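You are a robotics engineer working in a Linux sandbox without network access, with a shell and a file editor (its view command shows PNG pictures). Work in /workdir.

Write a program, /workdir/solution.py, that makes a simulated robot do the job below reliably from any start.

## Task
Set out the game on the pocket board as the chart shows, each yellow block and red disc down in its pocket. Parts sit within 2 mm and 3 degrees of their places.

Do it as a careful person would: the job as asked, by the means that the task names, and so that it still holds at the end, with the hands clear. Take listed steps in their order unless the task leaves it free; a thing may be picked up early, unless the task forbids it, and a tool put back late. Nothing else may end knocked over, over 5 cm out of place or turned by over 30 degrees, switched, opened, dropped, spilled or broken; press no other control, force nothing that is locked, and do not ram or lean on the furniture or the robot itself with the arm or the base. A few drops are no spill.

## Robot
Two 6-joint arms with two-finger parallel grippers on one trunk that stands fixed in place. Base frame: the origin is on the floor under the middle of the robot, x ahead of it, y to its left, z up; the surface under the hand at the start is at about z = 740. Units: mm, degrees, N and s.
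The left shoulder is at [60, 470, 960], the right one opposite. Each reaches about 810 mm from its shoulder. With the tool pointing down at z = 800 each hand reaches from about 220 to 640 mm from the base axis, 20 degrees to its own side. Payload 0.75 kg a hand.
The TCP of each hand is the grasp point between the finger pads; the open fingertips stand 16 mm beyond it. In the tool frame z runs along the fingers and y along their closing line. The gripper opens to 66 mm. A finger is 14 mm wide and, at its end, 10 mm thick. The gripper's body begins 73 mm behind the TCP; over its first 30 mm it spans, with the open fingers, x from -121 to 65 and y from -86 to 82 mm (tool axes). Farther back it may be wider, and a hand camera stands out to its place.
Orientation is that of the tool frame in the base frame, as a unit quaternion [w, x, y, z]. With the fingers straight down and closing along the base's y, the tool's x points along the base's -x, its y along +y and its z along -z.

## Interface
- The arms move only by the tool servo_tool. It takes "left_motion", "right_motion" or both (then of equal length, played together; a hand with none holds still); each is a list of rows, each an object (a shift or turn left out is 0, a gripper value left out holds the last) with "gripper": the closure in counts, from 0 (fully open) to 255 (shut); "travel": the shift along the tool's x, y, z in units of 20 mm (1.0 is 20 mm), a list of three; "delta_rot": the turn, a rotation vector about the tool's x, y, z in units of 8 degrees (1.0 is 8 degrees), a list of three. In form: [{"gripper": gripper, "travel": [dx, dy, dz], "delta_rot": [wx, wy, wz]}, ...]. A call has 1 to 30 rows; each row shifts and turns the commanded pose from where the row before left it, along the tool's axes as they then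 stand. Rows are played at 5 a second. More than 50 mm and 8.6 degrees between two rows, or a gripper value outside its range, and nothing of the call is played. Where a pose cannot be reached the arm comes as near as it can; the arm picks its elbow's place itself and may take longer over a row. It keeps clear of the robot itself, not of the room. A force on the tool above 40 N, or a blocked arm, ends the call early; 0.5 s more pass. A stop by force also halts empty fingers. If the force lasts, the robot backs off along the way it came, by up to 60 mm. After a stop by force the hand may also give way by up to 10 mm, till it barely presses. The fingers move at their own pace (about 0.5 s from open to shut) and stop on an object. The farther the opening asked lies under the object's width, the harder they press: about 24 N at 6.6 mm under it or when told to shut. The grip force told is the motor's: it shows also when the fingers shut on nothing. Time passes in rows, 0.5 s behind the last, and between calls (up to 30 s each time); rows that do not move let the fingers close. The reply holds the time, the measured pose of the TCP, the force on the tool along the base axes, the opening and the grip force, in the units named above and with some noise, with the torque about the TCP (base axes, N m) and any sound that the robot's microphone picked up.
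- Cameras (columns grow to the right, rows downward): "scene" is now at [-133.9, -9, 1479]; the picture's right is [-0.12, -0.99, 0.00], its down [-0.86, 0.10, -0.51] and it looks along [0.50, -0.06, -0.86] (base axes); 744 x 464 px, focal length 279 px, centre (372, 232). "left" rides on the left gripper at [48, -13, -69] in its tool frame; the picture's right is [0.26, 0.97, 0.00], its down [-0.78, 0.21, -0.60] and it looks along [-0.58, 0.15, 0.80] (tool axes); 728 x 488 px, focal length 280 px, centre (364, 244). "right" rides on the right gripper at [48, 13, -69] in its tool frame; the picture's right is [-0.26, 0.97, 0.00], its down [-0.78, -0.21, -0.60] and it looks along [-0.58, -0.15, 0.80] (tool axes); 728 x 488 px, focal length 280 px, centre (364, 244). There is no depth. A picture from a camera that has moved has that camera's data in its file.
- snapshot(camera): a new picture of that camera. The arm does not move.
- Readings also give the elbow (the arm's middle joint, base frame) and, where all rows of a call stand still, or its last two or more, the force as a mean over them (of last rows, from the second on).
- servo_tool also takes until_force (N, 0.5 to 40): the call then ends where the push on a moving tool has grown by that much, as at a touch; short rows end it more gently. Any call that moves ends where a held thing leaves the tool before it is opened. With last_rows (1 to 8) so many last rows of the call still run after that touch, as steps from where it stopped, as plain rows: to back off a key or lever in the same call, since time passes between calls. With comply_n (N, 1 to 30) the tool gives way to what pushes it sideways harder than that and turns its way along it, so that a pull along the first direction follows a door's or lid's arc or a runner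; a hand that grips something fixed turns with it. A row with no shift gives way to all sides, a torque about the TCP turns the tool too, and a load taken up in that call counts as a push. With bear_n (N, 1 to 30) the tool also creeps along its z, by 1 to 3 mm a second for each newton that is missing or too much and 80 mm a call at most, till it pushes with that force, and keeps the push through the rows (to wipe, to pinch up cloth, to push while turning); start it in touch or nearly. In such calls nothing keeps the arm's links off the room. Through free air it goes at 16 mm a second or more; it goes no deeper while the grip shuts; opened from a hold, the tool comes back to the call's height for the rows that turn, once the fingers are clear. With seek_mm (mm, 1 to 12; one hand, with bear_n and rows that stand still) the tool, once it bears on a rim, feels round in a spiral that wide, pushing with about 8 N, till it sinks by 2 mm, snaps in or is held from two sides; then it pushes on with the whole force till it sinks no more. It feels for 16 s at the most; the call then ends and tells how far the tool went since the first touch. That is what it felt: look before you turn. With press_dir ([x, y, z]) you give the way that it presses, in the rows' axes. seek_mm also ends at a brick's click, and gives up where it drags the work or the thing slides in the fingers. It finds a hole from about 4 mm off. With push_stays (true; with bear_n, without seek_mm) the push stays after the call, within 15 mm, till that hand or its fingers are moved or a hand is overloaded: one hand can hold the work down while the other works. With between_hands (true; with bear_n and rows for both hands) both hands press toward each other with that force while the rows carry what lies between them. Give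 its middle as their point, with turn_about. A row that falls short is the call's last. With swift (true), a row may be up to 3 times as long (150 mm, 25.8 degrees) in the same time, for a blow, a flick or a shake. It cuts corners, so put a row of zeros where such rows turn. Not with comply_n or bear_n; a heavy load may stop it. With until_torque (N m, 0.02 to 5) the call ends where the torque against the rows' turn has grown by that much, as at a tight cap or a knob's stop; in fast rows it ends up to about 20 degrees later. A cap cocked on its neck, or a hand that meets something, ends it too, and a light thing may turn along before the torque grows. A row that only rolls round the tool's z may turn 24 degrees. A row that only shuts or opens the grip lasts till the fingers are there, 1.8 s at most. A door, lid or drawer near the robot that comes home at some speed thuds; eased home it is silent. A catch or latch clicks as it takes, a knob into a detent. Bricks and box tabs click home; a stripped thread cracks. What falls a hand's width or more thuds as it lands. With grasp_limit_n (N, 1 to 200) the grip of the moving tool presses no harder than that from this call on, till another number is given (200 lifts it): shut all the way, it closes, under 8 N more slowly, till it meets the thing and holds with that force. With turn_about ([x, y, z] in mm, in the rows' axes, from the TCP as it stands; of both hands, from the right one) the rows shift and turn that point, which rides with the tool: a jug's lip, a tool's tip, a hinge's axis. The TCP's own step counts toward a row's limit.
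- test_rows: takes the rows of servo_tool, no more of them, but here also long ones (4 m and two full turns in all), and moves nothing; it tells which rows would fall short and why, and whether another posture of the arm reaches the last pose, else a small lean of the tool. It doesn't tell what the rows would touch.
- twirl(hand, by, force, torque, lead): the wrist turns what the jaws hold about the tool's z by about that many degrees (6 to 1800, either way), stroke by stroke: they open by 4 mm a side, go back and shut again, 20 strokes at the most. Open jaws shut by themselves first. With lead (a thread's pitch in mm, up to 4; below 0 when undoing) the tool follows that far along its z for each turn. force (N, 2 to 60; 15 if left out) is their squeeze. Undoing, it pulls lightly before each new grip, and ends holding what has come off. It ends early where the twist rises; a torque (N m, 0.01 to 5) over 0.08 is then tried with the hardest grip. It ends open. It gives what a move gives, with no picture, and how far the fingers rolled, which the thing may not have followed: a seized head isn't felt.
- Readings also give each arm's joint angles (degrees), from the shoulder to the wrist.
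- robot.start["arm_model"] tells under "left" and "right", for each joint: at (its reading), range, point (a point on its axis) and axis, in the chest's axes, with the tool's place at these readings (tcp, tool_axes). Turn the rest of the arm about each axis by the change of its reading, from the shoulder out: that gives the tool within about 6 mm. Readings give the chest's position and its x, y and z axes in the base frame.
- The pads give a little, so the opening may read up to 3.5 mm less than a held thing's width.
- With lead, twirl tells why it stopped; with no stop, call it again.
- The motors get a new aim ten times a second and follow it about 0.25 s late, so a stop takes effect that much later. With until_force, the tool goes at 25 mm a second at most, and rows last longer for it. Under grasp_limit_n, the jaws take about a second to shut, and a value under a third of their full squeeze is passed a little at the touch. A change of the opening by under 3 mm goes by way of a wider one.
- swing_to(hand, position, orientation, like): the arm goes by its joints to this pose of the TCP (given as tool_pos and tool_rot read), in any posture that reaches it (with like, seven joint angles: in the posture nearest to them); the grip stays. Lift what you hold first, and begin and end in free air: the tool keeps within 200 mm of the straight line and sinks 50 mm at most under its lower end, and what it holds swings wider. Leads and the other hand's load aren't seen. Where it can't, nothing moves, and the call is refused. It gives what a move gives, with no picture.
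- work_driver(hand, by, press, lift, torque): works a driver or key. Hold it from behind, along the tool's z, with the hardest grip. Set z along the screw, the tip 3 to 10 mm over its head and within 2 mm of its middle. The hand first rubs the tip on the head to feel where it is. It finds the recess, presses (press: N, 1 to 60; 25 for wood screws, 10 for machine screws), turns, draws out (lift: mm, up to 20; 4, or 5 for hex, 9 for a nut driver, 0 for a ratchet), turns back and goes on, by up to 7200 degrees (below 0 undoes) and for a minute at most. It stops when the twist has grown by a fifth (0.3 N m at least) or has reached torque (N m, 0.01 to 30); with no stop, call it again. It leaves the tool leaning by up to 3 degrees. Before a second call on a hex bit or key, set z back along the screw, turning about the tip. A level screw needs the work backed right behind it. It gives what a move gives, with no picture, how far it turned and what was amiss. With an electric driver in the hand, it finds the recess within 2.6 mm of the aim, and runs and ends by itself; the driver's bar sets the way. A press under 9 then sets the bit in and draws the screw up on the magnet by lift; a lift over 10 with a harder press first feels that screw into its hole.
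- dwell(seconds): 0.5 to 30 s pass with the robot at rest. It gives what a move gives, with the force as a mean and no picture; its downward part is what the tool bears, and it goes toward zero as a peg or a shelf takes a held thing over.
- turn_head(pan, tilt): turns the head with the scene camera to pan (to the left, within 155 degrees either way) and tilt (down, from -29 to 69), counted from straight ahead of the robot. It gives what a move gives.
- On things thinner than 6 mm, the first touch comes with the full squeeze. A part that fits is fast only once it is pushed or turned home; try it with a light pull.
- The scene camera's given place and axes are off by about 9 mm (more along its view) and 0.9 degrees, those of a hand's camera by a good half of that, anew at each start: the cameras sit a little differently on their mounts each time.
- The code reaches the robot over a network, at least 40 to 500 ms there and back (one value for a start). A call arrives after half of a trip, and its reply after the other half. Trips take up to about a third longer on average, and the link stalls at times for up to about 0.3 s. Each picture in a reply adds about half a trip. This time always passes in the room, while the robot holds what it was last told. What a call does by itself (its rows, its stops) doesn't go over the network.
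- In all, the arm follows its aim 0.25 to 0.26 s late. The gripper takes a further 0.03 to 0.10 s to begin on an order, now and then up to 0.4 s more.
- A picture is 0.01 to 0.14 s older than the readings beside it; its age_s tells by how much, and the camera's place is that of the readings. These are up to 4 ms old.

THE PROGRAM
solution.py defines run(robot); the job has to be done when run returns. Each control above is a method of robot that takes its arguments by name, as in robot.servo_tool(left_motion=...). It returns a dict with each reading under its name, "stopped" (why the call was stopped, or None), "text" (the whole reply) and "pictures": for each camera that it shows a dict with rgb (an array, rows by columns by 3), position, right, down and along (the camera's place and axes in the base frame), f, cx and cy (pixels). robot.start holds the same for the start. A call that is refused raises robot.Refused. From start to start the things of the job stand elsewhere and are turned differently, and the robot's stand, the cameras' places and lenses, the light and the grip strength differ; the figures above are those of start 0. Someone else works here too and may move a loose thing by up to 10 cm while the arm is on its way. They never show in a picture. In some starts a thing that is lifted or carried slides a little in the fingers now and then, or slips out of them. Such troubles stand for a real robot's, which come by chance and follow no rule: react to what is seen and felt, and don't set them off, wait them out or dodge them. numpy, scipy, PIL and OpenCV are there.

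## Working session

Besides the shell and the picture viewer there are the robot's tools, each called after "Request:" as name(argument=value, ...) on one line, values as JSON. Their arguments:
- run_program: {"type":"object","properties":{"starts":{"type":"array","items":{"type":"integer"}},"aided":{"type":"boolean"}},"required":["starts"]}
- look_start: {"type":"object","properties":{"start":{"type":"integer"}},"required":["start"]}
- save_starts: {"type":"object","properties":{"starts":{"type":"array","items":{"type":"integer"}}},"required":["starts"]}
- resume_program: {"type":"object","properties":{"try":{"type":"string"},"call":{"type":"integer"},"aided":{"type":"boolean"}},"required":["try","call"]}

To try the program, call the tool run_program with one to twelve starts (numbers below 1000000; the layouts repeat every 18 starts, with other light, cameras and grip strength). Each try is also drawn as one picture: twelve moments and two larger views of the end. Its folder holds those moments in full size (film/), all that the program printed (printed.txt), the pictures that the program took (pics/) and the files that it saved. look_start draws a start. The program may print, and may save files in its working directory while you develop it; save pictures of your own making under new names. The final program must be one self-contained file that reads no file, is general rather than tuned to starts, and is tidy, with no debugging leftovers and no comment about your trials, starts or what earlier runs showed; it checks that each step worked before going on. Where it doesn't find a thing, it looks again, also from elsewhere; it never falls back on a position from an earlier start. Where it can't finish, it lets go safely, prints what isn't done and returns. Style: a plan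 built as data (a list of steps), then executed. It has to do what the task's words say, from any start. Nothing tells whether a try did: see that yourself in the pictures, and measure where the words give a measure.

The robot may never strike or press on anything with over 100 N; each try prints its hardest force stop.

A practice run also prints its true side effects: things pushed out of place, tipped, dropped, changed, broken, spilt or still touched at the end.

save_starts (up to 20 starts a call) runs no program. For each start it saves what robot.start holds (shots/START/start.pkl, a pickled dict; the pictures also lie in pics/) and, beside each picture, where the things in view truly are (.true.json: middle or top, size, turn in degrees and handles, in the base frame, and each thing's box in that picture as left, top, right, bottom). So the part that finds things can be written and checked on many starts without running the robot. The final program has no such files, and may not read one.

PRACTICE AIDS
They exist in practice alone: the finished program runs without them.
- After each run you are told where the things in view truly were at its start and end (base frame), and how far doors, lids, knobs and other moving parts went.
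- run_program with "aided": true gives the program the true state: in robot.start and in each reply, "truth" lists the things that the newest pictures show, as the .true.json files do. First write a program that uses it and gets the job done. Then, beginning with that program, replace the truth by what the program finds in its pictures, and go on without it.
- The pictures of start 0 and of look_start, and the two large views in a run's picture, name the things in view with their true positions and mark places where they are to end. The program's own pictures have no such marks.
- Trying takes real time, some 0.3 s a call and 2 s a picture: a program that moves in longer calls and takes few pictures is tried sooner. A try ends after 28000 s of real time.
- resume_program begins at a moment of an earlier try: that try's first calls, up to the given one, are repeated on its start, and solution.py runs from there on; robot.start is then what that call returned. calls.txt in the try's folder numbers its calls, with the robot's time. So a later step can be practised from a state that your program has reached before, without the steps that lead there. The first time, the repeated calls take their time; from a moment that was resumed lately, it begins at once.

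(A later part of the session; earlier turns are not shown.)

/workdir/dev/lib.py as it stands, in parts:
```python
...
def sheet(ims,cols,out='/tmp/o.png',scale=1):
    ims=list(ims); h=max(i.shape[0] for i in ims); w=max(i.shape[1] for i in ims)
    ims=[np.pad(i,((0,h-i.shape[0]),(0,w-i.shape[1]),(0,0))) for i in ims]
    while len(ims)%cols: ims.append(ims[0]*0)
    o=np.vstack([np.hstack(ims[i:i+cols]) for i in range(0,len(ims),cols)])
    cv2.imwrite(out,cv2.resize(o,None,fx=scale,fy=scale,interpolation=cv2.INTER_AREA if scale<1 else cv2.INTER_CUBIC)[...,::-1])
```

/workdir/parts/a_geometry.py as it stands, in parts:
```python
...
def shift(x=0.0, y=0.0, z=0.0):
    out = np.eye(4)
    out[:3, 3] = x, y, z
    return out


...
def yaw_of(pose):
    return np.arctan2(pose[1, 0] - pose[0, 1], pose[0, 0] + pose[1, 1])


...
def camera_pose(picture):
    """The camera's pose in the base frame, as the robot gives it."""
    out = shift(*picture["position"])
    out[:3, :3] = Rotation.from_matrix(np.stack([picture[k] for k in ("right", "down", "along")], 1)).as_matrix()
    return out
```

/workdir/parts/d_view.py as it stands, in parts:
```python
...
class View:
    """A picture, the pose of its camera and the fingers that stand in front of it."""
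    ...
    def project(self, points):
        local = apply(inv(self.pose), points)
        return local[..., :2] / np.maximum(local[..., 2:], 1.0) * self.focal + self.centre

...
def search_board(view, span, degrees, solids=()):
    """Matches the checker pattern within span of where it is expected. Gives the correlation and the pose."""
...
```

```bash
cd /workdir; cat parts/e_calib.py parts/f_pieces.py; cat dev/x3.py dev/devlog.py dev/lib.py
```

```text
# ---------------------------------------------------------------- hand-eye calibration

def hand_pose(heading, lean, sideways=0.0):
    """Fingers down, the camera on the side away from the heading, and the tips leaning toward the heading."""
    return turn(2, heading) @ turn(0, sideways) @ turn(1, np.pi - lean)


class Hand(Arm):
    """An arm that learns from pictures of the board where its fingers and its camera truly are."""

    def __init__(self, robot, side):
        super().__init__(robot, side)
        self.given_mount = inv(self.chain.forward(self.q)) @ camera_pose(robot.start["pictures"][side])
        self.mount = self.given_mount
        self.sightings = []

    def look(self):
        picture = self.robot.snapshot(camera=self.side)["pictures"][self.side]
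        self.q = self.chain.inverse(camera_pose(picture) @ inv(self.given_mount))
        return View(picture, self.tool() @ self.mount, fingers_at(self.tool(), self.opening))

    def sight_board(self):
        """Looks for the board and, if it shows well, refits the arm's model. Gives the view, or None."""
        view = self.look()
        score, pose = search_board(view, 60, 10)
        fit = fit_board(view, pose, spread(20, 6), (14, 8, 4, 2, 2))
        if score < 0.4 or fit.agreeing < 200 or fit.share < 0.6:
            return None
        view.pose = inv(fit.pose) @ view.pose
        covariance = inv(fit.information) + np.diag(spread(0.2, 0.06) ** 2)
        self.sightings.append((self.q, view.pose, np.linalg.cholesky(inv(covariance)).T))
        self.refit()
        return view

    def refit(self):
        """Least squares for the arm's stand, its joints' zeros and the camera's mount."""
        joints, cameras, weights = map(np.array, zip(*self.sightings))
        stand = self.base @ shift(*self.chain.shoulder)
        if len(joints) == 1:
            self.first_stand = stand
        deviations = np.r_[spread(30, 1.5), np.radians([1, 1.5, 1.5, 3, 3, 3]), spread(6, 0.4)]

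        def model(x):
            x = x * deviations
            base = self.first_stand @ to_pose(x[:6]) @ shift(*-self.chain.shoulder)
            return base, x[6:12], shift(*x[12:15]) @ self.given_mount @ to_pose(np.r_[0, 0, 0, x[15:]])

        def misses(x):
            base, offsets, mount = model(x)
            boards = to_six(base @ self.chain.forward(joints + offsets) @ mount @ inv(cameras))
            return np.r_[(weights @ boards[..., None]).ravel(), x]

        result = least_squares(misses, np.zeros(18), loss="soft_l1", f_scale=2.0)
        self.base, self.offsets, self.mount = model(result.x)
        self.result, self.deviations = result, deviations

    def aimed_at(self, turns, point, distance):
        """Tool poses with these turns from which the camera sees the point clear of the fingers."""
        spot = apply(self.mount, distance * np.array([0, -0.37, 0.93]))
        poses = turns.copy()
        poses[..., :3, 3] = point - turns[..., :3, :3] @ spot
        return poses

    def board_viewpoints(self, count):
        """Joint angles that show the board, as different from one another as can be."""
        turns = hand_pose(*np.radians(list(product(range(0, 360, 15), range(-30, 46, 15), (-15, 0, 15)))).T)
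        poses = self.aimed_at(turns, np.array([0, 0, BOARD_TOP]), 220)
        poses = poses[self.margin(poses) > 6]
        joints = self.joints(poses)
        scaled = joints * [1, 1, 1, 1, 1, 0.3]
        gaps = np.min([norm(scaled - q * [1, 1, 1, 1, 1, 0.3], axis=1) for q, _, _ in self.sightings], 0)
        chosen = []
        for _ in range(count):
            chosen.append(gaps.argmax())
            gaps = np.minimum(gaps, norm(scaled - scaled[chosen[-1]], axis=1))
        return poses[sorted(chosen, key=lambda k: joints[k, 5])]


# ---------------------------------------------------------------- pieces in pictures

def colour_maps(view, white):
    """How red and how yellow each pixel is; grey of any brightness gives zero."""
    r, g, b = np.moveaxis(cv2.GaussianBlur(view.rgb, (0, 0), 0.7) / np.float32(white), -1, 0)
    return {"red": r - g - np.maximum(g - b - 0.25 * (r - b), 0) * 2, "yellow": np.minimum(r, g) - b - np.maximum(r - g - 0.3 * (r - b), 0)}


def piece_edges(kind, others=()):
    """The outline of a piece against its background and the creases round its top faces."""
    def edges(view, pose):
        eye, found = apply(inv(pose), view.eye), []
        for part in kind.parts:
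            rays = part.points - eye
            facing = [(rays * faces).sum(1) < 0 for faces in (part.first, part.second)]
            outline = facing[0] != facing[1]
            keep = outline | (facing[0] & facing[1] & (part.second[:, 2] > 0.5))
            points, outline, outward = part.points[keep], outline[keep], (part.first + part.second)[keep]
            clear = ~view.hidden(apply(pose, points), others)
            for other in kind.parts + kind.studs:
                if other is not part:
                    near = points + 0.3 * outward * [1, 1, 0]
                    clear &= ~np.where(outline, other.cuts(eye, near, 0.1, beyond=True), other.cuts(eye, near, 0.1))
            found.append(np.array([points, part.tangents[keep], outward * outline[:, None]])[:, clear])
        return np.concatenate(found, 1)
    return edges


def settle_piece(view, image, kind, start, pivot, deviations, others=()):
    """Fits a piece near start. It searches along the three loosest axes of the pivot, then fits all six."""
    edges, pose = piece_edges(kind, others), start
    scale = np.r_[1, 1, 1, 1 / 20, 1 / 20, 1 / 20]
    loose = np.argsort(-deviations / scale)[:3]
    pixel = norm(start[:3, 3] - view.eye) / view.focal
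    for step, blur, count in ((1.5, 0.6 / pixel, 7), (max(0.5, pixel), 0.1, 6)):
        grid = np.zeros(((2 * count + 1) ** 3, 6))
        grid[:, loose] = np.array(list(product(range(-count, count + 1), repeat=3))) * step * scale[loose]
        moves = np.tile(np.eye(4), (len(grid), 1, 1))
        moves[:, :3, 3], moves[:, :3, :3] = grid[:, :3], Rotation.from_rotvec(grid[:, 3:]).as_matrix()
        poses = pose @ pivot @ moves @ inv(pivot)
        model = edges(view, pose)
        if model.shape[1] < 8:
            return Fit(start)
        scores = search_edges(view, cv2.GaussianBlur(image, (0, 0), blur), model, poses, 6 / max(blur, 1))
        away = to_six(inv(start @ pivot) @ poses @ pivot) / deviations
        pose = poses[(scores - 0.02 * np.log1p((away ** 2).sum(1))).argmax()]
    return fit_edges(view, image, edges, start, deviations, (2, 1.5, 1.5), 2.5, (0.15, 0.1), pivot, pose)


def run(robot):
    board = np.array([327, -100, 740.])
    hands = {s: Hand(robot, s) for s in ('left', 'right')}
    for h in hands.values():
        h.base = shift(*-board)
    hands['left'].move(shift(300 - 330, 400 + 100, 310) @ hand_pose(0, 0))
    h = hands['right']
    h.move(h.aimed_at(hand_pose(0.5, 0.1), np.array([0, 0, 10]), 260))
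    h.sight_board()
    for T in h.board_viewpoints(5):
        h.move(T)
        v = h.sight_board()
    rng = np.random.default_rng(0)

    def snap(tag):
        v = h.look()
        keep('view', what=tag, pose=v.pose, tool=h.tool(), opening=h.opening, mount=h.mount, q=h.q)
        note(tag, _Robot.calls, [(t['name'][:5], np.array(t['centre']) - board, t['yaw'], t['tilt']) for t in robot.truth if norm((t['centre'] - board - h.tool()[:3, 3])[:2]) < 25])
        return v

    jobs = [(DISC, (388, -244), (1, 0), 1.5, 0.25), (BLOCK, (458, -331), (1, 1), None, 0.25), (DISC, (230, -310), (0, 0), np.pi - .5, 0.2), (BLOCK, (309, -227), (-1, -1), None, 0.17)]
    for n, (kind, xy, cell, heading, lean) in enumerate(jobs):
        h.local = np.eye(4)
        h.set_opening(64 if kind is DISC else 48)
        for _ in range(3):
            h.move(shift(xy[0] - 327, xy[1] + 100, 100) @ hand_pose(heading or 1, lean))
            v = h.look()
            t = min([t for t in robot.truth if kind.name in t['name']], key=lambda t: norm(np.array(t['centre'][:2]) - xy))
            if norm(np.array(t['centre'][:2]) - xy) < 3: break
            xy = t['centre'][:2]
        P = shift(xy[0] - 327, xy[1] + 100) @ turn(2, np.radians(t['yaw']))
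        if heading is None:
            heading = 1.5 + wrapped(np.radians(t['yaw']) + (np.pi / 2 if n == 1 else 0) - 1.5, np.pi)
        R = hand_pose(heading, lean)
        grasp = shift(*P[:3, 3]) @ R @ shift(-4, 0, -13)
        grasp[2, 3] += (5 if kind is DISC else 20) - apply(grasp, np.array([[11, 0, 16.], [-3, 0, 16]]))[:, 2].min()
        h.move(shift(z=90) @ grasp); h.move(shift(z=20) @ grasp, step=12)
        h.move(grasp, step=4, free=False)
        note('grasp err', h.tool()[:3, 3] - grasp[:3, 3])
        h.set_opening(0)
        G = inv(h.tool()) @ P
        h.move(shift(z=60) @ h.tool(), step=12)
        C = min([shift(cell[0] * 62, cell[1] * 62) @ turn(2, a) for a in np.arange(4) * np.pi / 2], key=lambda T: abs(h.joints(T @ inv(G))[5]))
        h.move(shift(z=65) @ C @ inv(G))
        h.move(shift(z=20) @ C @ inv(G), step=12)

        def measure(G):
            v = snap('over')
            b = fit_board(v, np.eye(4), spread(1.5, .4), (5, 3, 2, 2), Piece(kind, h.tool() @ G).solids())
            v.pose = inv(b.pose) @ v.pose
            h.local = inv(b.pose) @ h.local
            f = settle_piece(v, colour_maps(v, np.ones(3))[kind.colour], kind, h.tool() @ G, inv(G) @ shift(3, 0, 12), spread((3, 1, 2), (.7, 3, .7)))
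            G2 = inv(h.tool()) @ f.pose
            note('fit', b.agreeing, f.sought, f.agreeing, to_six(inv(C) @ f.pose) / spread(1, 1), 'moved in hand', to_six(inv(h.tool() @ G) @ f.pose) / spread(1, 1), 'tips', apply(inv(G2), np.array([[11, 0, 16.], [-3, 0, 16]]))[:, 2].min())
            return G2
        G = measure(G)
        mouth = 13 if kind is DISC else 9
        err = lambda: (h.tool() @ G)[:3, 3] - C[:3, 3]
        at = lambda z, o=(0, 0): shift(o[0], o[1], z) @ C @ inv(G)
        fmt = lambda: '(%.1f %.1f %.1f|%.0f %.0f %.0f)' % (*err(), *h.force)
        for k in range(8):
            if k:
                h.relax()
                h.move(at(mouth + 10), step=3, free=False)
                h.move(at(mouth + 25, rng.normal(0, 10, 2)), step=8)
                h.move(at(20), step=8)
                if k == 4: G = measure(G)
            line = [fmt()]
            h.move(at(mouth + 2), step=2.5)
            line.append(fmt())
            h.nudge([*-0.6 * err()[:2], -4 - (err()[2] - mouth)])
            line.append(fmt())
            for i in range(8):
                e = err()
                if e[2] < mouth - 2.5: break
                h.nudge([*-e[:2] * min(1.3, 3 / norm(e[:2])), np.clip((h.force[2] - 8) / 3, -2, 1)])
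                line.append(fmt())
            h.nudge([0, 0, -3]); line.append('P' + fmt())
            note(k, *line)
        h.relax(); note('relaxed', fmt())
        G = measure(G)
        h.set_opening(h.opening + 10); note('opened', fmt())
        h.move(shift(z=50) @ h.tool(), step=10)
        snap('left')
        h.move(shift(z=40) @ h.tool())

# ---- development only
import pickle as _pickle, traceback as _tb
_LOG = []
MOVES = []
_TXT = open('notes.txt', 'w')
np.set_printoptions(suppress=True, precision=2, linewidth=220)


def note(*a):
    print(*a, file=_TXT, flush=True)


def keep(tag, **kw):
    _LOG.append(dict(tag=tag, call=_Robot.calls, **kw))


class _Robot:
    calls = 0

    def __init__(self, robot):
        self._r = robot
        self.start = robot.start
        self.Refused = robot.Refused
        self.last = robot.start
        self.truth = robot.start.get('truth')
        keep('start', reply=robot.start)

    def __getattr__(self, name):
        def call(**kw):
            r = getattr(self._r, name)(**kw)
            _Robot.calls += 1
            if 'time_s' in r:
                self.last = r
            if r.get('pictures'):
                self.truth = r.get('truth')
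            keep(name, kw={k: v for k, v in kw.items() if 'motion' not in k}, reply={k: v for k, v in r.items() if k != 'text' or r.get('stopped') or 'time_s' not in r or 'sound' in r['text'] or 'hear' in r['text']})
            return r
        return call


_inner = run


def run(robot):
    try:
        _inner(_Robot(robot))
    except Exception:
        note(_tb.format_exc())
        print(_tb.format_exc()[-600:])
    finally:
        _pickle.dump(MOVES, open('moves.pkl', 'wb'))
        _pickle.dump(_LOG, open('log.pkl', 'wb'))
import glob,pickle
exec(''.join(open(f).read() for f in sorted(glob.glob('/workdir/parts/[a-y]_*.py'))))
np.set_printoptions(suppress=True,precision=2,linewidth=200)
def draw(view,solids=(),points=None,gamma=.7,col=(0,255,0)):
    o=(255*(view.rgb/255.)**gamma).astype('u1').copy()
    for s in solids:
        cs,_=cv2.findContours(view.cover([s]),cv2.RETR_EXTERNAL,cv2.CHAIN_APPROX_NONE); cv2.drawContours(o,cs,-1,col,1)
    if points is not None:
        for u in view.project(points): cv2.circle(o,tuple(np.round(u).astype(int).tolist()),1,(0,0,255),-1)
    return o
def sheet(ims,cols,out='/tmp/o.png',scale=1):
    ims=list(ims); h=max(i.shape[0] for i in ims); w=max(i.shape[1] for i in ims)
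    ims=[np.pad(i,((0,h-i.shape[0]),(0,w-i.shape[1]),(0,0))) for i in ims]
    while len(ims)%cols: ims.append(ims[0]*0)
    o=np.vstack([np.hstack(ims[i:i+cols]) for i in range(0,len(ims),cols)])
    cv2.imwrite(out,cv2.resize(o,None,fx=scale,fy=scale,interpolation=cv2.INTER_AREA if scale<1 else cv2.INTER_CUBIC)[...,::-1])
```

```bash
cd /workdir; cat runs/011_start0/notes.txt | cut -c1-330; cat runs/011_start0/printed.txt; ls runs/011_start0 runs/011_start0/pics | head -70; python3 -c "
import pickle
L=pickle.load(open('dev/layouts.pkl','rb'))
print(type(L)); 
for k in (L if isinstance(L,dict) else range(len(L))): print(k,L[k]); break
"; cat dev/t4.py
```

```text
grasp err [0.51 2.04 1.92]
over 27 [('thick', array([64., -1., 27.]), 0.0, 0)]
fit 177 245 236 [ 2.19 -0.73 20.05 -0.16  0.81 -0.19] moved in hand [ 1.62 -0.11 -0.47 -0.2   0.83  0.  ] tips 7.105823902277454
0 (2.2 -0.7 20.0|-0 0 1) (2.1 0.6 16.0|0 2 2) (0.5 1.1 9.8|0 -0 3) P(0.8 1.4 9.2|-1 -2 7)
1 (1.2 0.4 22.5|-2 -2 1) (-0.6 1.2 16.2|0 0 2) (-0.4 0.6 9.2|-0 0 3) P(0.2 1.2 8.8|-2 -2 8)
2 (0.6 0.5 22.1|1 0 1) (0.8 -0.2 15.2|1 0 1) (0.3 0.4 9.3|0 1 1) P(0.7 0.9 9.0|-1 -2 8)
3 (-0.4 -0.1 21.1|-1 -1 1) (0.9 0.2 17.2|-1 0 1) (0.5 0.3 8.9|-1 -0 2) P(1.1 1.4 8.7|-3 -2 8)
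over 56 [('thick', array([63.,  0., 27.]), 1.0, 1)]
fit 176 246 237 [ 1.61  0.12 20.71 -0.65  1.24 -0.01] moved in hand [-0.23 -0.17  0.05 -0.83  1.49 -0.01] tips 6.893972578714468
4 (1.6 0.1 20.7|0 1 2) (0.8 -0.1 14.0|-0 -1 1) (0.2 0.3 10.9|-1 0 1) (-0.4 0.4 9.5|-0 2 2) P(-0.1 0.6 9.0|-1 -1 6)
5 (-0.3 -0.8 20.9|-2 -2 1) (-0.2 0.1 15.8|-2 -3 1) (1.1 1.1 10.2|-2 -2 2) P(1.2 1.3 8.8|-3 -4 4)
6 (1.5 0.2 22.4|-1 -2 1) (-0.4 0.4 14.8|-3 -3 1) (0.7 0.1 9.2|-2 -1 2) P(1.3 0.8 8.8|-5 -4 6)
7 (-0.1 1.2 20.9|-2 -2 0) (1.4 1.0 16.5|1 0 2) (0.9 0.4 9.6|1 1 2) P(1.0 0.8 9.0|-1 -1 6)
relaxed (0.9 0.9 9.0|1 -0 1)
over 83 [('thick', array([63.,  0., 15.]), 1.0, 0)]
fit 164 246 234 [ 0.88 -0.04  8.39 -0.66  0.75 -0.01] moved in hand [-0.07 -0.21 -0.2  -1.21  1.11 -0.02] tips 6.952778816169882
opened (0.1 1.1 8.8|-0 0 -0)
left 86 [('thick', array([63.,  0., 15.]), 1.0, 0)]
grasp err [ 0.76  0.35 -0.74]
over 98 [('glued', array([67., 59., 39.]), -180.0, 1)]
fit 146 156 113 [-4.08  3.25 21.13 -1.3   0.14 -0.  ] moved in hand [-0.23 -0.77  1.91 -1.89  0.19  0.02] tips 17.536861614948318
0 (4.1 -3.2 21.1|-2 -2 1) (2.8 -2.5 14.0|-2 -4 3) (3.4 2.1 12.1|-4 -4 10) (3.0 3.0 11.3|-0 -1 8) (2.8 3.6 10.9|4 4 9) (1.4 2.5 10.5|6 6 7) (-2.6 0.7 8.9|6 8 2) (-2.6 0.7 8.7|3 4 1) (-2.1 0.5 8.3|-0 1 6) (-2.0 0.5 8.1|-2 -0 6) (-1.9 0.3 8.0|-3 -0 8) P(-1.5 0.6 7.5|-2 -0 11)
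1 (0.4 -0.6 20.2|-3 -3 0) (-0.9 -1.2 11.3|-1 -2 2) (-0.8 0.2 10.4|-6 -8 12) (-2.2 1.7 6.7|-1 -2 5) (-2.1 1.7 6.7|-4 -5 7) (-1.7 2.0 6.6|-3 -3 6) (-1.5 2.2 6.6|-4 -1 6) (-1.5 2.2 6.6|-4 -1 7) (-1.5 2.5 6.6|-2 2 9) (-1.5 2.5 6.6|-2 2 10) (-1.6 2.4 6.7|-2 7 9) P(-1.5 2.3 6.6|-3 4 12)
2 (-0.6 -0.5 20.7|-3 -3 0) (1.1 0.7 12.9|-1 -2 2) (2.4 2.4 11.0|-3 -4 8) (3.0 3.5 10.8|-0 -1 11) (3.0 3.8 10.8|6 5 7) (1.9 2.2 10.7|5 7 7) (-0.8 -0.3 10.4|6 6 6) (-0.9 -0.3 10.4|3 4 6) (-1.0 -0.3 10.5|0 2 4) (-1.0 -0.3 10.4|-1 1 6) (-0.8 -0.2 10.3|-2 -2 9) P(-0.4 0.4 10.2|-4 -3 11)
3 (0.3 0.6 19.0|4 3 -1) (1.5 1.3 12.9|0 2 2) (2.5 2.5 11.0|-1 -1 8) (3.1 3.2 10.8|2 1 11) (2.7 2.7 10.7|4 6 8) (0.9 0.7 10.6|5 6 9) (-0.1 -0.6 10.5|6 6 8) (-0.3 -0.5 10.5|5 6 7) (-0.4 -0.5 10.6|4 5 5) (-0.5 -0.8 10.6|2 2 8) (-1.4 -1.7 10.6|1 1 7) P(-1.3 -1.5 10.3|-2 -2 12)
over 159 [('glued', array([64., 60., 40.]), -179.0, 10)]
fit 147 155 123 [-2.02  5.37 21.21  8.35  0.46 -0.07] moved in hand [-0.71  4.6   1.12  8.46  0.68 -0.32] tips 16.07981700391898
4 (2.0 -5.4 21.2|4 4 -1) (-0.5 0.4 9.6|4 4 -2) (0.1 1.2 9.6|2 2 -1) (0.3 1.9 9.6|-0 1 2) (0.2 2.0 9.4|2 3 3) (-1.3 0.9 7.3|2 6 -2) (-1.5 1.0 7.3|0 4 -0) (-1.4 0.9 7.3|0 4 1) (-1.0 0.9 7.4|-1 2 1) (-0.9 1.0 7.1|-2 1 3) (-0.9 0.9 6.2|-3 2 3) P(-0.7 0.9 4.8|-4 -1 7)
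5 (-1.2 1.1 21.8|1 -0 1) (1.4 0.2 10.9|-3 -4 1) (2.5 2.3 10.1|-2 -4 5) (2.7 2.5 9.8|-1 -2 10) (2.4 2.4 9.8|2 3 8) (1.2 1.2 9.7|5 4 6) (0.4 0.3 9.8|5 4 7) (-0.4 0.1 9.2|6 7 5) (-1.5 0.3 9.1|4 6 5) (-1.8 0.3 9.1|1 3 4) (-1.9 0.3 9.1|-1 2 4) P(-1.7 0.4 8.9|-0 2 7)
6 (1.6 0.5 22.1|-0 -1 -0) (0.8 1.1 13.5|1 0 1) (0.1 2.0 9.1|-1 -2 11) (-0.1 1.8 8.9|0 -1 12) (-1.8 0.7 6.4|2 4 1) P(-1.7 0.6 5.3|2 3 2)
7 (1.4 0.7 21.7|-4 -3 0) (-0.6 0.6 12.5|1 1 0) (-1.1 0.9 5.3|-1 -1 3) P(-0.7 1.5 4.9|-2 -3 7)
relaxed (-0.7 1.5 5.0|-2 -3 3)
over 203 [('glued', array([63., 63., 23.]), -179.0, 1)]
fit 131 144 102 [-0.23 -0.38  3.93  0.71 -0.29  0.37] moved in hand [-0.11 -0.11 -0.98  1.37 -0.55  0.2 ] tips 16.9665765465759
opened (0.3 1.8 4.3|0 0 1)
left 206 [('glued', array([62., 63., 23.]), -180.0, 0)]
grasp err [0.9  0.81 0.1 ]
over 219 [('thick', array([ 1.,  0., 26.]), -90.0, 0)]
fit 257 240 239 [ 0.6   0.75 19.94 -1.12 -0.73 -0.19] moved in hand [-0.4   2.18 -0.02 -1.12 -0.84 -0.02] tips 4.7420345485590865
0 (0.7 -0.6 19.9|-2 -2 1) (-0.3 0.7 15.9|1 1 1) (-0.0 1.0 10.2|0 0 1) P(0.3 1.3 9.1|-0 -0 6)
1 (1.1 1.7 22.7|1 0 1) (-0.3 0.4 15.8|-1 0 2) (-0.2 0.5 9.3|1 0 1) P(0.1 1.2 8.6|-2 -3 8)
2 (-0.8 1.1 20.4|-2 -2 1) (0.0 -0.0 15.9|-1 -0 1) (-0.1 0.0 9.3|-0 0 1) P(0.7 1.3 8.9|-2 -2 10)
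3 (0.4 1.6 22.0|0 1 1) (-0.0 -0.2 16.1|-1 -1 1) (-0.0 0.4 9.6|-0 1 2) P(0.4 1.0 8.9|-1 -2 8)
over 248 [('thick', array([ 1.,  0., 30.]), -90.0, 0)]
fit 262 240 216 [-0.08  0.41 23.41 -0.92 -0.65 -0.04] moved in hand [ 0.19 -0.23  0.21 -1.12 -1.13 -0.06] tips 4.295211775575716
4 (0.4 0.1 23.4|1 1 2) (2.1 0.5 15.9|1 1 1) (0.5 0.6 9.9|0 0 4) P(0.7 1.2 9.5|-0 -1 6)
5 (-0.4 0.1 21.5|-2 -3 1) (-0.4 1.1 16.0|-2 -1 2) (0.3 1.3 9.4|-1 -2 2) P(0.6 1.5 9.3|-4 -6 9)
6 (-0.5 0.8 20.7|-0 1 1) (0.8 0.7 15.7|0 1 2) (0.6 0.5 9.9|-0 1 1) P(0.8 1.1 9.1|-2 -3 10)
7 (1.0 2.1 22.9|1 1 1) (1.0 1.2 17.3|-1 -0 0) (0.5 0.7 9.3|-0 0 4) P(0.9 1.4 9.4|-2 -4 13)
relaxed (0.7 1.5 9.4|-0 -2 4)
over 274 [('thick', array([ 1.,  1., 15.]), -90.0, 0)]
fit 244 240 220 [-0.32  0.56  8.98 -0.71 -0.62 -0.12] moved in hand [ 0.17 -0.22  0.02 -1.38 -1.1  -0.02] tips 4.017176828640352
opened (-0.2 1.5 9.6|0 -1 2)
left 277 [('thick', array([ 1.,  1., 15.]), -90.0, 0)]
grasp err [1.18 1.62 2.08]
over 289 [('glued', array([-59., -62.,  41.]), 90.0, 0)]
fit 237 133 110 [ 0.76 -3.3  21.57 -0.83 -0.4   0.06] moved in hand [ 1.12 -1.32 -0.31 -0.51 -0.12 -0.14] tips 21.667826976282623
0 (3.3 0.8 21.6|1 1 1) (0.0 2.1 11.7|0 1 2) (0.3 2.7 8.0|-2 -2 9) (-0.4 1.5 6.3|0 2 1) P(-0.2 1.3 4.0|1 1 4)
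1 (0.5 0.2 20.4|2 3 -0) (0.2 0.6 11.5|1 -0 0) (-0.3 -0.1 8.3|-1 -2 10) (-0.1 0.2 8.3|-1 -3 9) (-0.1 0.3 8.3|-1 -1 9) (0.0 0.5 8.3|-1 -0 9) (0.0 0.6 8.3|-1 0 8) (0.0 0.5 8.3|-0 1 8) (0.1 0.5 8.2|1 2 8) (0.0 0.5 8.2|0 2 8) (0.0 0.4 8.2|1 2 9) P(0.3 1.0 7.9|-1 0 11)
2 (1.3 1.0 21.5|1 1 1) (0.8 -0.5 11.8|0 1 2) (0.4 0.6 7.7|-1 -1 8) (0.4 0.7 7.7|-0 -1 10) (0.3 1.0 7.5|1 2 10) (0.2 0.9 7.5|3 4 7) (0.1 0.9 7.5|2 4 9) (-0.5 0.3 7.5|3 5 6) (-0.6 0.1 7.6|1 4 8) (-0.6 -0.1 7.5|2 2 8) (-0.6 -0.2 7.5|-1 2 8) P(-0.2 -0.5 7.5|-1 0 12)
3 (-0.4 1.3 18.1|2 2 -2) (0.5 0.8 12.5|1 1 1) (0.2 1.2 7.3|-2 -1 10) (0.2 1.4 7.2|-1 1 10) (-0.0 1.5 7.3|1 4 7) (-0.0 1.3 7.3|1 5 8) (0.2 -0.1 7.5|2 6 8) (0.0 -0.3 7.6|-0 5 8) (-0.1 -0.3 7.6|1 5 7) (-0.2 -0.4 7.6|0 4 9) (-0.2 -0.4 7.6|-0 2 7) P(-0.2 -0.3 7.5|-1 1 12)
over 343 [('glued', array([-61., -64.,  38.]), 90.0, 4)]
fit 210 136 116 [-3.14 -0.44 19.3   0.27  3.18 -0.2 ] moved in hand [-2.1   0.02  1.12 -0.09  3.38  0.05] tips 20.276950471391608
4 (0.4 -3.1 19.3|3 2 -2) (-0.1 1.9 11.5|2 1 1) (-0.7 0.8 5.3|0 1 0) P(-0.2 1.3 4.4|-1 -2 9)
5 (1.3 -1.1 21.3|-2 -3 2) (2.0 2.8 12.3|1 -2 1) (2.1 4.2 9.4|-1 -4 14) (2.0 4.4 9.4|0 -1 12) (1.6 3.5 9.5|4 4 7) (0.1 1.2 8.7|2 4 4) (-1.0 1.1 7.9|4 8 0) (-1.3 1.1 7.7|1 6 0) (-1.5 0.9 6.7|1 7 3) (-1.3 1.2 5.9|-0 8 2) P(-0.6 0.9 4.3|-2 3 11)
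6 (-0.4 1.7 21.8|0 1 1) (0.9 0.9 11.6|-0 0 1) (1.9 2.5 9.1|-0 -2 8) (1.8 2.6 8.8|1 2 12) (1.3 2.4 8.6|4 4 9) (-0.6 1.0 8.2|4 9 1) (-1.8 0.9 7.8|4 8 1) (-1.8 1.0 7.4|2 7 4) (-1.5 0.8 6.9|1 9 4) (-1.3 0.4 5.2|-0 9 4) P(-1.0 0.4 4.2|-2 5 15)
7 (-1.5 0.2 20.6|-2 -2 1) (0.3 0.2 11.5|-1 0 1) (-0.6 0.9 7.4|-2 -2 12) (-0.4 1.2 7.3|-0 -2 9) (-0.4 1.3 7.4|-1 1 7) (-0.2 1.2 7.4|-0 2 8) (-0.1 1.1 7.4|-0 3 9) (-0.1 1.1 7.3|-0 4 10) (-0.3 -0.3 7.3|1 6 5) (-0.1 -0.5 7.3|-1 4 8) (-0.2 -0.6 7.3|-2 3 9) P(-0.1 -0.5 7.2|-2 2 12)
relaxed (-0.1 -0.3 7.3|-1 -1 5)
over 391 [('glued', array([-61., -64.,  27.]), 91.0, 3)]
fit 173 137 80 [-3.96 -0.7   8.48 -0.12  2.92  0.44] moved in hand [-2.29  0.05  1.35  0.    4.2  -0.18] tips 18.654966087008457
opened (-0.1 -3.0 8.3|0 0 1)
left 394 [('glued', array([-62., -62.,  26.]), 90.0, 9)]
runs/011_start0:
calls.txt
film
film.png
log.pkl
moves.pkl
notes.txt
pics
printed.txt
solution.py

runs/011_start0/pics:
000_left.json
000_left.png
000_right.json
000_right.png
000_scene.json
000_scene.png
004_right.json
004_right.png
008_right.json
008_right.png
011_right.json
011_right.png
016_right.json
016_right.png
019_right.json
019_right.png
022_right.json
022_right.png
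027_right.json
027_right.png
038_right.json
038_right.png
074_right.json
074_right.png
106_right.json
106_right.png
109_right.json
109_right.png
114_right.json
114_right.png
124_right.json
124_right.png
191_right.json
191_right.png
239_right.json
239_right.png
242_right.json
242_right.png
247_right.json
247_right.png
257_right.json
257_right.png
288_right.json
288_right.png
315_right.json
315_right.png
319_right.json
319_right.png
323_right.json
323_right.png
331_right.json
331_right.png
388_right.json
388_right.png
438_right.json
438_right.png
441_right.json
441_right.png
<class 'dict'>
0 {'board': array([ 328.86740918, -100.74199079]), 'yaw': 0, 'things': [{'name': 'glued block', 'centre': [458.0, -331.0, 759.0], 'size': [32.0, 32.0, 38.0], 'yaw': -166.0, 'tilt': 0, 'foot_top_z': [740.0, 778.0], 'box': [293, 173, 326, 211]}, {'name': 'thick disc', 'centre': [388.0, -244.0, 746.0], 'size': [49.0, 49.0, 12.0], 'yaw': 50.0, 'tilt': 0, 'foot_top_z': [740.0, 752.0], 'box': [337, 100, 378, 145]}, {'name': 'glued block', 'centre': [381.0, 162.0, 759.0], 'size': [32.0, 32.0, 38.0], 'yaw': 64.0, 'tilt': 0, 'foot_top_z': [740.0, 778.0]}, {'name': 'glued block', 'centre': [487.0, -113.0, 759.0], 'size': [32.0, 32.0, 38.0], 'yaw': 36.0, 'tilt': 0, 'foot_top_z': [740.0, 778.0], 'box': [453, 159, 480, 178]}, {'name': 'thick disc', 'centre': [230.0, -310.0, 746.0], 'size': [49.0, 49.0, 12.0], 'yaw': 17.0, 'tilt': 0, 'foot_top_z': [740.0, 752.0]}, {'name': 'thick disc', 'centre': [477.0, 95.0, 746.0], 'size': [49.0, 49.0, 12.0], 'yaw': -68.0, 'tilt': 0, 'foot_top_z': [740.0, 752.0], 'box': [627, 109, 686, 155]}, {'name': 'thick disc', 'centre': [301.0, 117.0, 746.0], 'size': [49.0, 49.0, 12.0], 'yaw': 173.0, 'tilt': 0, 'foot_top_z': [740.0, 752.0]}, {'name': 'glued block', 'centre': [309.0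, -227.0, 759.0], 'size': [32.0, 32.0, 38.0], 'yaw': 87.0, 'tilt': 0, 'foot_top_z': [740.0, 778.0], 'box': [333, 18, 372, 62]}, {'name': 'glued block', 'centre': [396.0, 43.0, 759.0], 'size': [32.0, 32.0, 38.0], 'yaw': -17.0, 'tilt': 0, 'foot_top_z': [740.0, 778.0], 'box': [597, 46, 667, 87]}, {'name': 'game chart', 'centre': [646.0, -114.0, 786.0], 'size': [297.0, 213.0, 92.0], 'yaw': -88.0, 'tilt': 0, 'foot_top_z': [740.0, 832.0], 'box': [369, 210, 528, 353]}]}
from v0 import *
import json
np.set_printoptions(suppress=True,precision=1,linewidth=200)
def ortho(p,T,z,x0,x1,y0,y1,s):
    X,Y=np.meshgrid(np.arange(x0,x1,1/s),np.arange(y0,y1,1/s),indexing='ij')
    uv=proj(p,ap(T,np.stack([X,Y,np.full_like(X,z)],-1))).astype('f4')
    return cv2.remap(p['rgb'],uv[...,0],uv[...,1],cv2.INTER_LINEAR)
out={}
for s in range(18):
    S=pickle.load(open(f'/workdir/shots/{s}/start.pkl','rb')); p=S['pictures']['scene']; Ci=inv(camT(p))
    o=ortho(p,Ci,750,150,800,-450,450,.5).astype('f4').mean(2)
    best=(-1,)
    for a in range(-20,21,2):
        g=np.arange(-92,93,2.); X,Y=np.meshgrid(g,g,indexing='ij'); c,sn=np.cos(np.radians(a)),np.sin(np.radians(a))
        U,V=c*X+sn*Y,-sn*X+c*Y
        t=np.where((np.round(U/62)+np.round(V/62))%2==0,-1,1)*((abs(U)<93)&(abs(V)<93))
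        r=cv2.matchTemplate(o,t.astype('f4'),cv2.TM_CCOEFF_NORMED); k=np.unravel_index(r.argmax(),r.shape)
        if r.max()>best[0]: best=(r.max(),a,150+2*k[0]+92,-450+2*k[1]+92)
    th={}
    for c in ['scene','left','right']:
        for t in json.load(open(f'/workdir/shots/{s}/pics/000_{c}.true.json'))['things']: th[(t['name'],tuple(t['centre']))]=t
    rgb=ortho(p,Ci,752,150,800,-450,450,.5).astype('f4'); m=((rgb[...,0]-rgb[...,1])>45)&(rgb[...,1]-rgb[...,2]<30)
    n,lab,st,cen=cv2.connectedComponentsWithStats(m.astype('u1'))
    cs=np.array([[150+2*c[1],-450+2*c[0]] for c,a in zip(cen[1:],st[1:,4]) if 400<a<750])
    offs=[]
    for t in th.values():
        if t['name']=='thick disc':
            d=np.array(t['centre'][:2])-cs; k=np.linalg.norm(d,axis=1).argmin()
            if np.linalg.norm(d[k])<45: offs.append(d[k])
    off=np.mean(offs,0)
    b=np.array(best[2:])+off
    ch=[t['centre'][:2] for t in th.values() if t['name']=='game chart']
    pl=[t['centre'][:2] for t in th.values() if t['name']=='yellow plug']
    print(s,round(best[0],2),'yaw',best[1],'board',b,'off',off,np.std(offs,0),'chart',ch,'plug',sorted(pl)[:1])
    out[s]=dict(board=b,yaw=best[1],things=[t for t in th.values() if t['name'] in('thick disc','glued block','game chart')])
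    D=lambda q:np.array([np.hypot(q[0]-60,q[1]-470),np.hypot(q[0]-60,q[1]+470)])
    print('   cells',[tuple(D(b+62*np.array([i,j])).astype(int).tolist()) for i in (1,0,-1) for j in (1,0,-1)])
    print('   blocks',sorted(tuple(D(t['centre']).astype(int).tolist()) for t in th.values() if t['name']=='glued block'),'discs',sorted(tuple(D(t['centre']).astype(int).tolist()) for t in th.values() if t['name']=='thick disc'))
pickle.dump(out,open('layouts.pkl','wb'))
S=pickle.load(open(f'/workdir/shots/8/start.pkl','rb')); p=S['pictures']['scene']
for u,v in((200,284),(500,282)):
    d=camT(p)[:3,:3]@[(u-372)/p['f'],(v-232)/p['f'],1]; print(p['position']+d*(833-p['position'][2])/d[2])
```

View /workdir/start0/pics/000_scene.png

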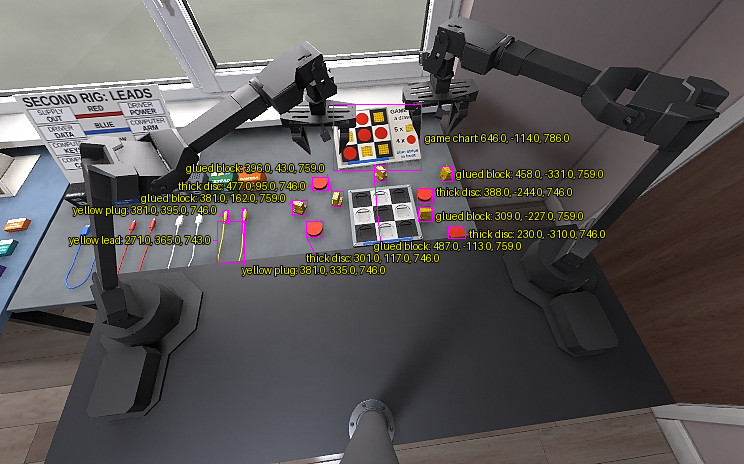

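```bash
cd /workdir; cat dev/mont.py dev/zoom.py; python3 dev/mont.py /tmp/o.png 2 1 runs/011_start0/pics/{191,239,438,441}_right.png
```

```text
import sys
from PIL import Image, ImageDraw
def mont(files,out,cols=2,scale=1.0):
    ims=[Image.open(f).convert('RGB') for f in files]
    w=max(i.width for i in ims); h=max(i.height for i in ims)
    w=int(w*scale);h=int(h*scale)
    M=Image.new('RGB',(w*cols,h*((len(ims)+cols-1)//cols)))
    for k,(f,i) in enumerate(zip(files,ims)):
        i=i.resize((int(i.width*scale),int(i.height*scale)),Image.LANCZOS)
        ImageDraw.Draw(i).text((3,3),f.split('/')[-1],fill=(0,255,0))
        M.paste(i,(w*(k%cols),h*(k//cols)))
    M.save(out)
if __name__=='__main__':
    mont(sys.argv[4:],sys.argv[1],int(sys.argv[2]),float(sys.argv[3]))
import sys
from PIL import Image
f,x0,y0,x1,y1,s,out=sys.argv[1],*map(int,sys.argv[2:7]),sys.argv[7]
Image.open(f).convert('RGB').crop((x0,y0,x1,y1)).resize(((x1-x0)*s,(y1-y0)*s),Image.BICUBIC).save(out)
```

View /tmp/o.png

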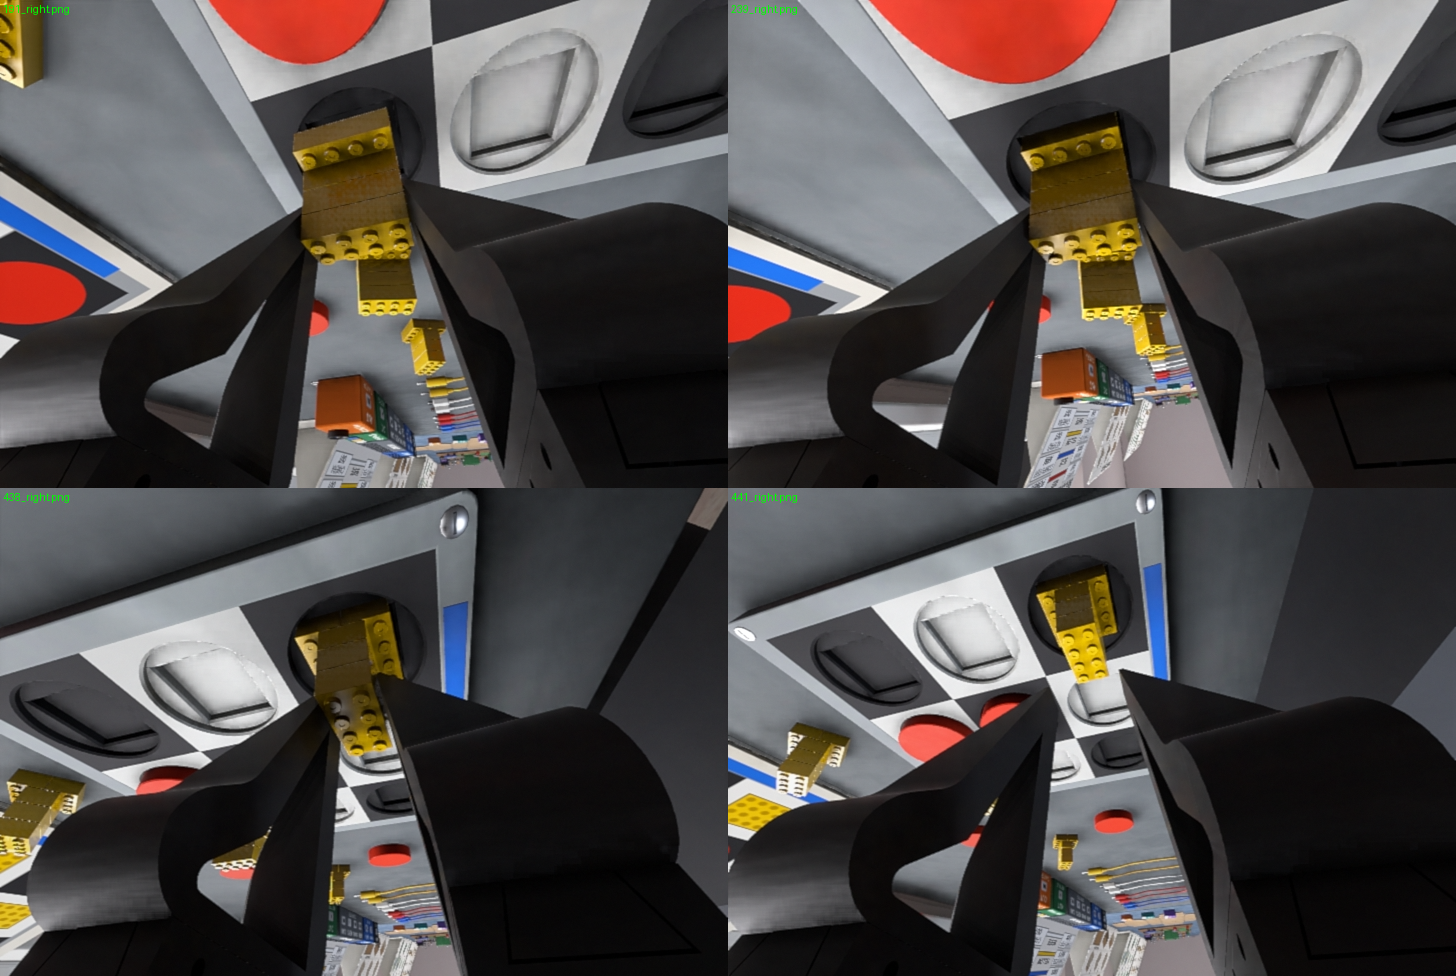

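```bash
cd /workdir; cat > dev/w1.py <<'E'
from lib import *
import sys
ims=[]
for s in range(18):
    S=pickle.load(open(f'/workdir/shots/{s}/start.pkl','rb')); p=S['pictures']['scene']
    v=View(p,shift(-450,0,-740)@camera_pose(p))
    sc,B=search_board(v,320,4)
    v.pose=inv(B)@v.pose
    X,Y=np.meshgrid(np.arange(450,-200,-2.),np.arange(560,-420,-2.),indexing='ij')
    px=v.project(np.stack([X,Y,0*X+10],-1)).astype('f4')
    ims.append(cv2.remap(p['rgb'],px,None,cv2.INTER_CUBIC)); print(s,round(sc,2),B[:2,3]+[450,0],np.degrees(yaw_of(B)))
sheet(ims[:12],3)
E
cd dev; time python3 w1.py
```

```text
0 0.94 [ 352. -104.] 0.0
1 0.9 [ 338. -112.] 0.0
2 0.93 [324. -90.] 0.0
3 0.92 [ 338. -148.] 0.0
4 0.91 [406. -96.] 0.0
5 0.9 [388. -32.] 0.0
6 0.89 [420.  -2.] 0.0
7 0.94 [380. -56.] 0.0
8 0.91 [394. -52.] 0.0
9 0.92 [ 334. -108.] 0.0
10 0.91 [374. -44.] 0.0
11 0.92 [ 430. -110.] 0.0
12 0.91 [448. -40.] 0.0
13 0.92 [436.  12.] 0.0
14 0.85 [ 404. -136.] 0.0
15 0.91 [366.  60.] 0.0
16 0.94 [ 428. -110.] 0.0
17 0.9 [402. -24.] 0.0
real	0m4.095s
user	0m3.115s
sys	0m1.227s
```

View /tmp/o.png

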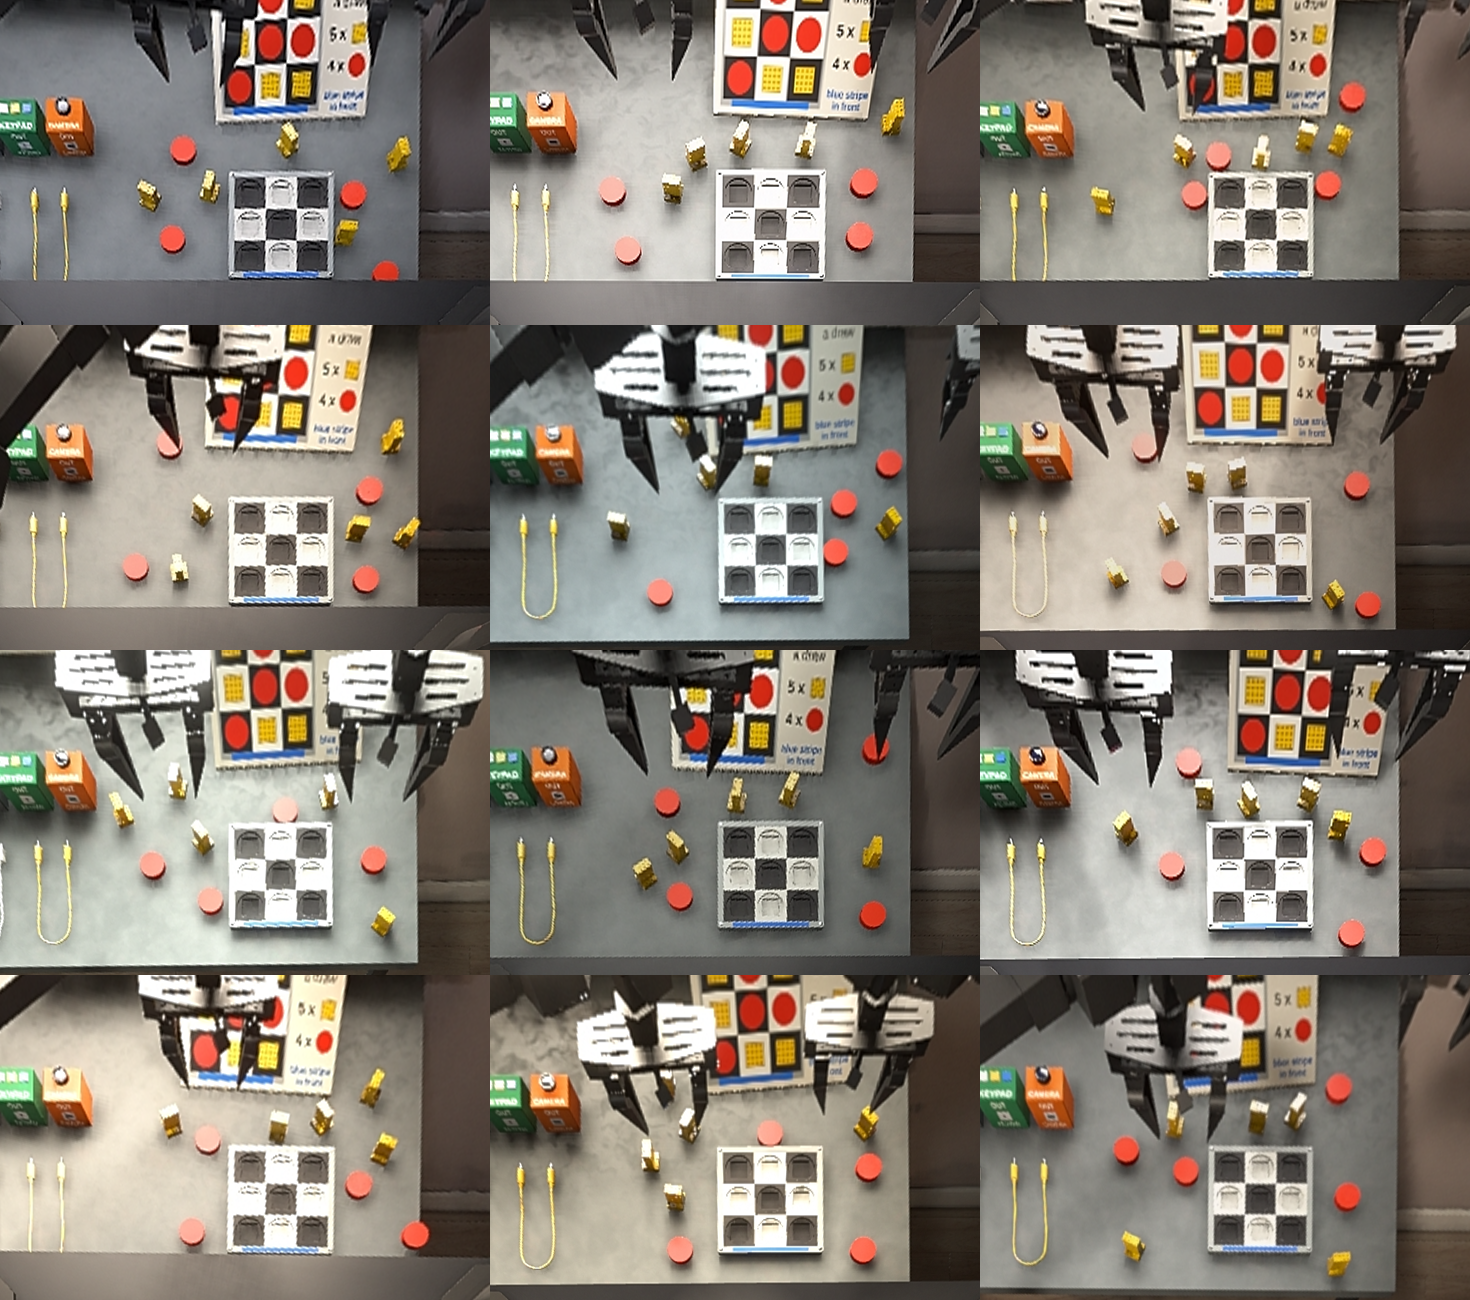

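```bash
cd /workdir; cat > dev/w2.py <<'E'
from lib import *
import sys
ims=[]
def maps(v,white):
    r,g,b=np.moveaxis(cv2.GaussianBlur(v.rgb,(0,0),.7)/np.float32(white),-1,0)
    return {"red": r - g - np.maximum(g - b - 0.25 * (r - b), 0) * 2-2*np.maximum(b-g-.2*(r-g),0), "yellow": np.minimum(r, g) - b - np.maximum(r - g - 0.3 * (r - b), 0)*2},np.maximum(r,g)
for s in range(18):
    S=pickle.load(open(f'/workdir/shots/{s}/start.pkl','rb')); p=S['pictures']['scene']
    v=View(p,shift(-450,0,-740)@camera_pose(p))
    sc,B=search_board(v,320,4)
    v.pose=inv(B)@v.pose
    X,Y=np.meshgrid(np.arange(-90,90,4.),np.arange(-90,90,4.),indexing='ij')
    c=cv2.remap(v.rgb,v.project(np.stack([X,Y,0*X+13],-1)).astype('f4'),None,1).reshape(-1,3)
    c=c[c.max(1)<245]; w=c.sum(0); w/=w.mean()
    print(s,w)
    m,val=maps(v,w)
    X,Y=np.meshgrid(np.arange(450,-200,-2.),np.arange(560,-420,-2.),indexing='ij')
    px=v.project(np.stack([X,Y,0*X+10],-1)).astype('f4')
    o=np.stack([m['red']/(val+60),m['yellow']/(val+60),0*val],-1)
    o=np.clip(o/.25,0,1)*255
    ims.append(cv2.remap(o.astype('u1'),px,None,cv2.INTER_LINEAR))
sheet(ims[:12],3)
E
cd dev; time python3 w2.py
```

```text
0 [1.   0.99 1.01]
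1 [1.05 0.99 0.96]
2 [1.06 1.01 0.94]
3 [1.07 1.   0.92]
4 [0.98 1.01 1.01]
5 [1.06 1.   0.94]
6 [1.02 1.01 0.97]
7 [1.03 1.02 0.96]
8 [1.04 1.   0.96]
9 [1.08 1.   0.92]
10 [1.1  1.01 0.9 ]
11 [1.05 1.01 0.95]
12 [1.04 1.02 0.95]
13 [1.01 1.   0.99]
14 [1.07 1.01 0.93]
15 [1.01 0.99 0.99]
16 [1.   1.01 0.99]
17 [1.03 1.01 0.96]
real	0m3.861s
user	0m3.251s
sys	0m0.924s
```

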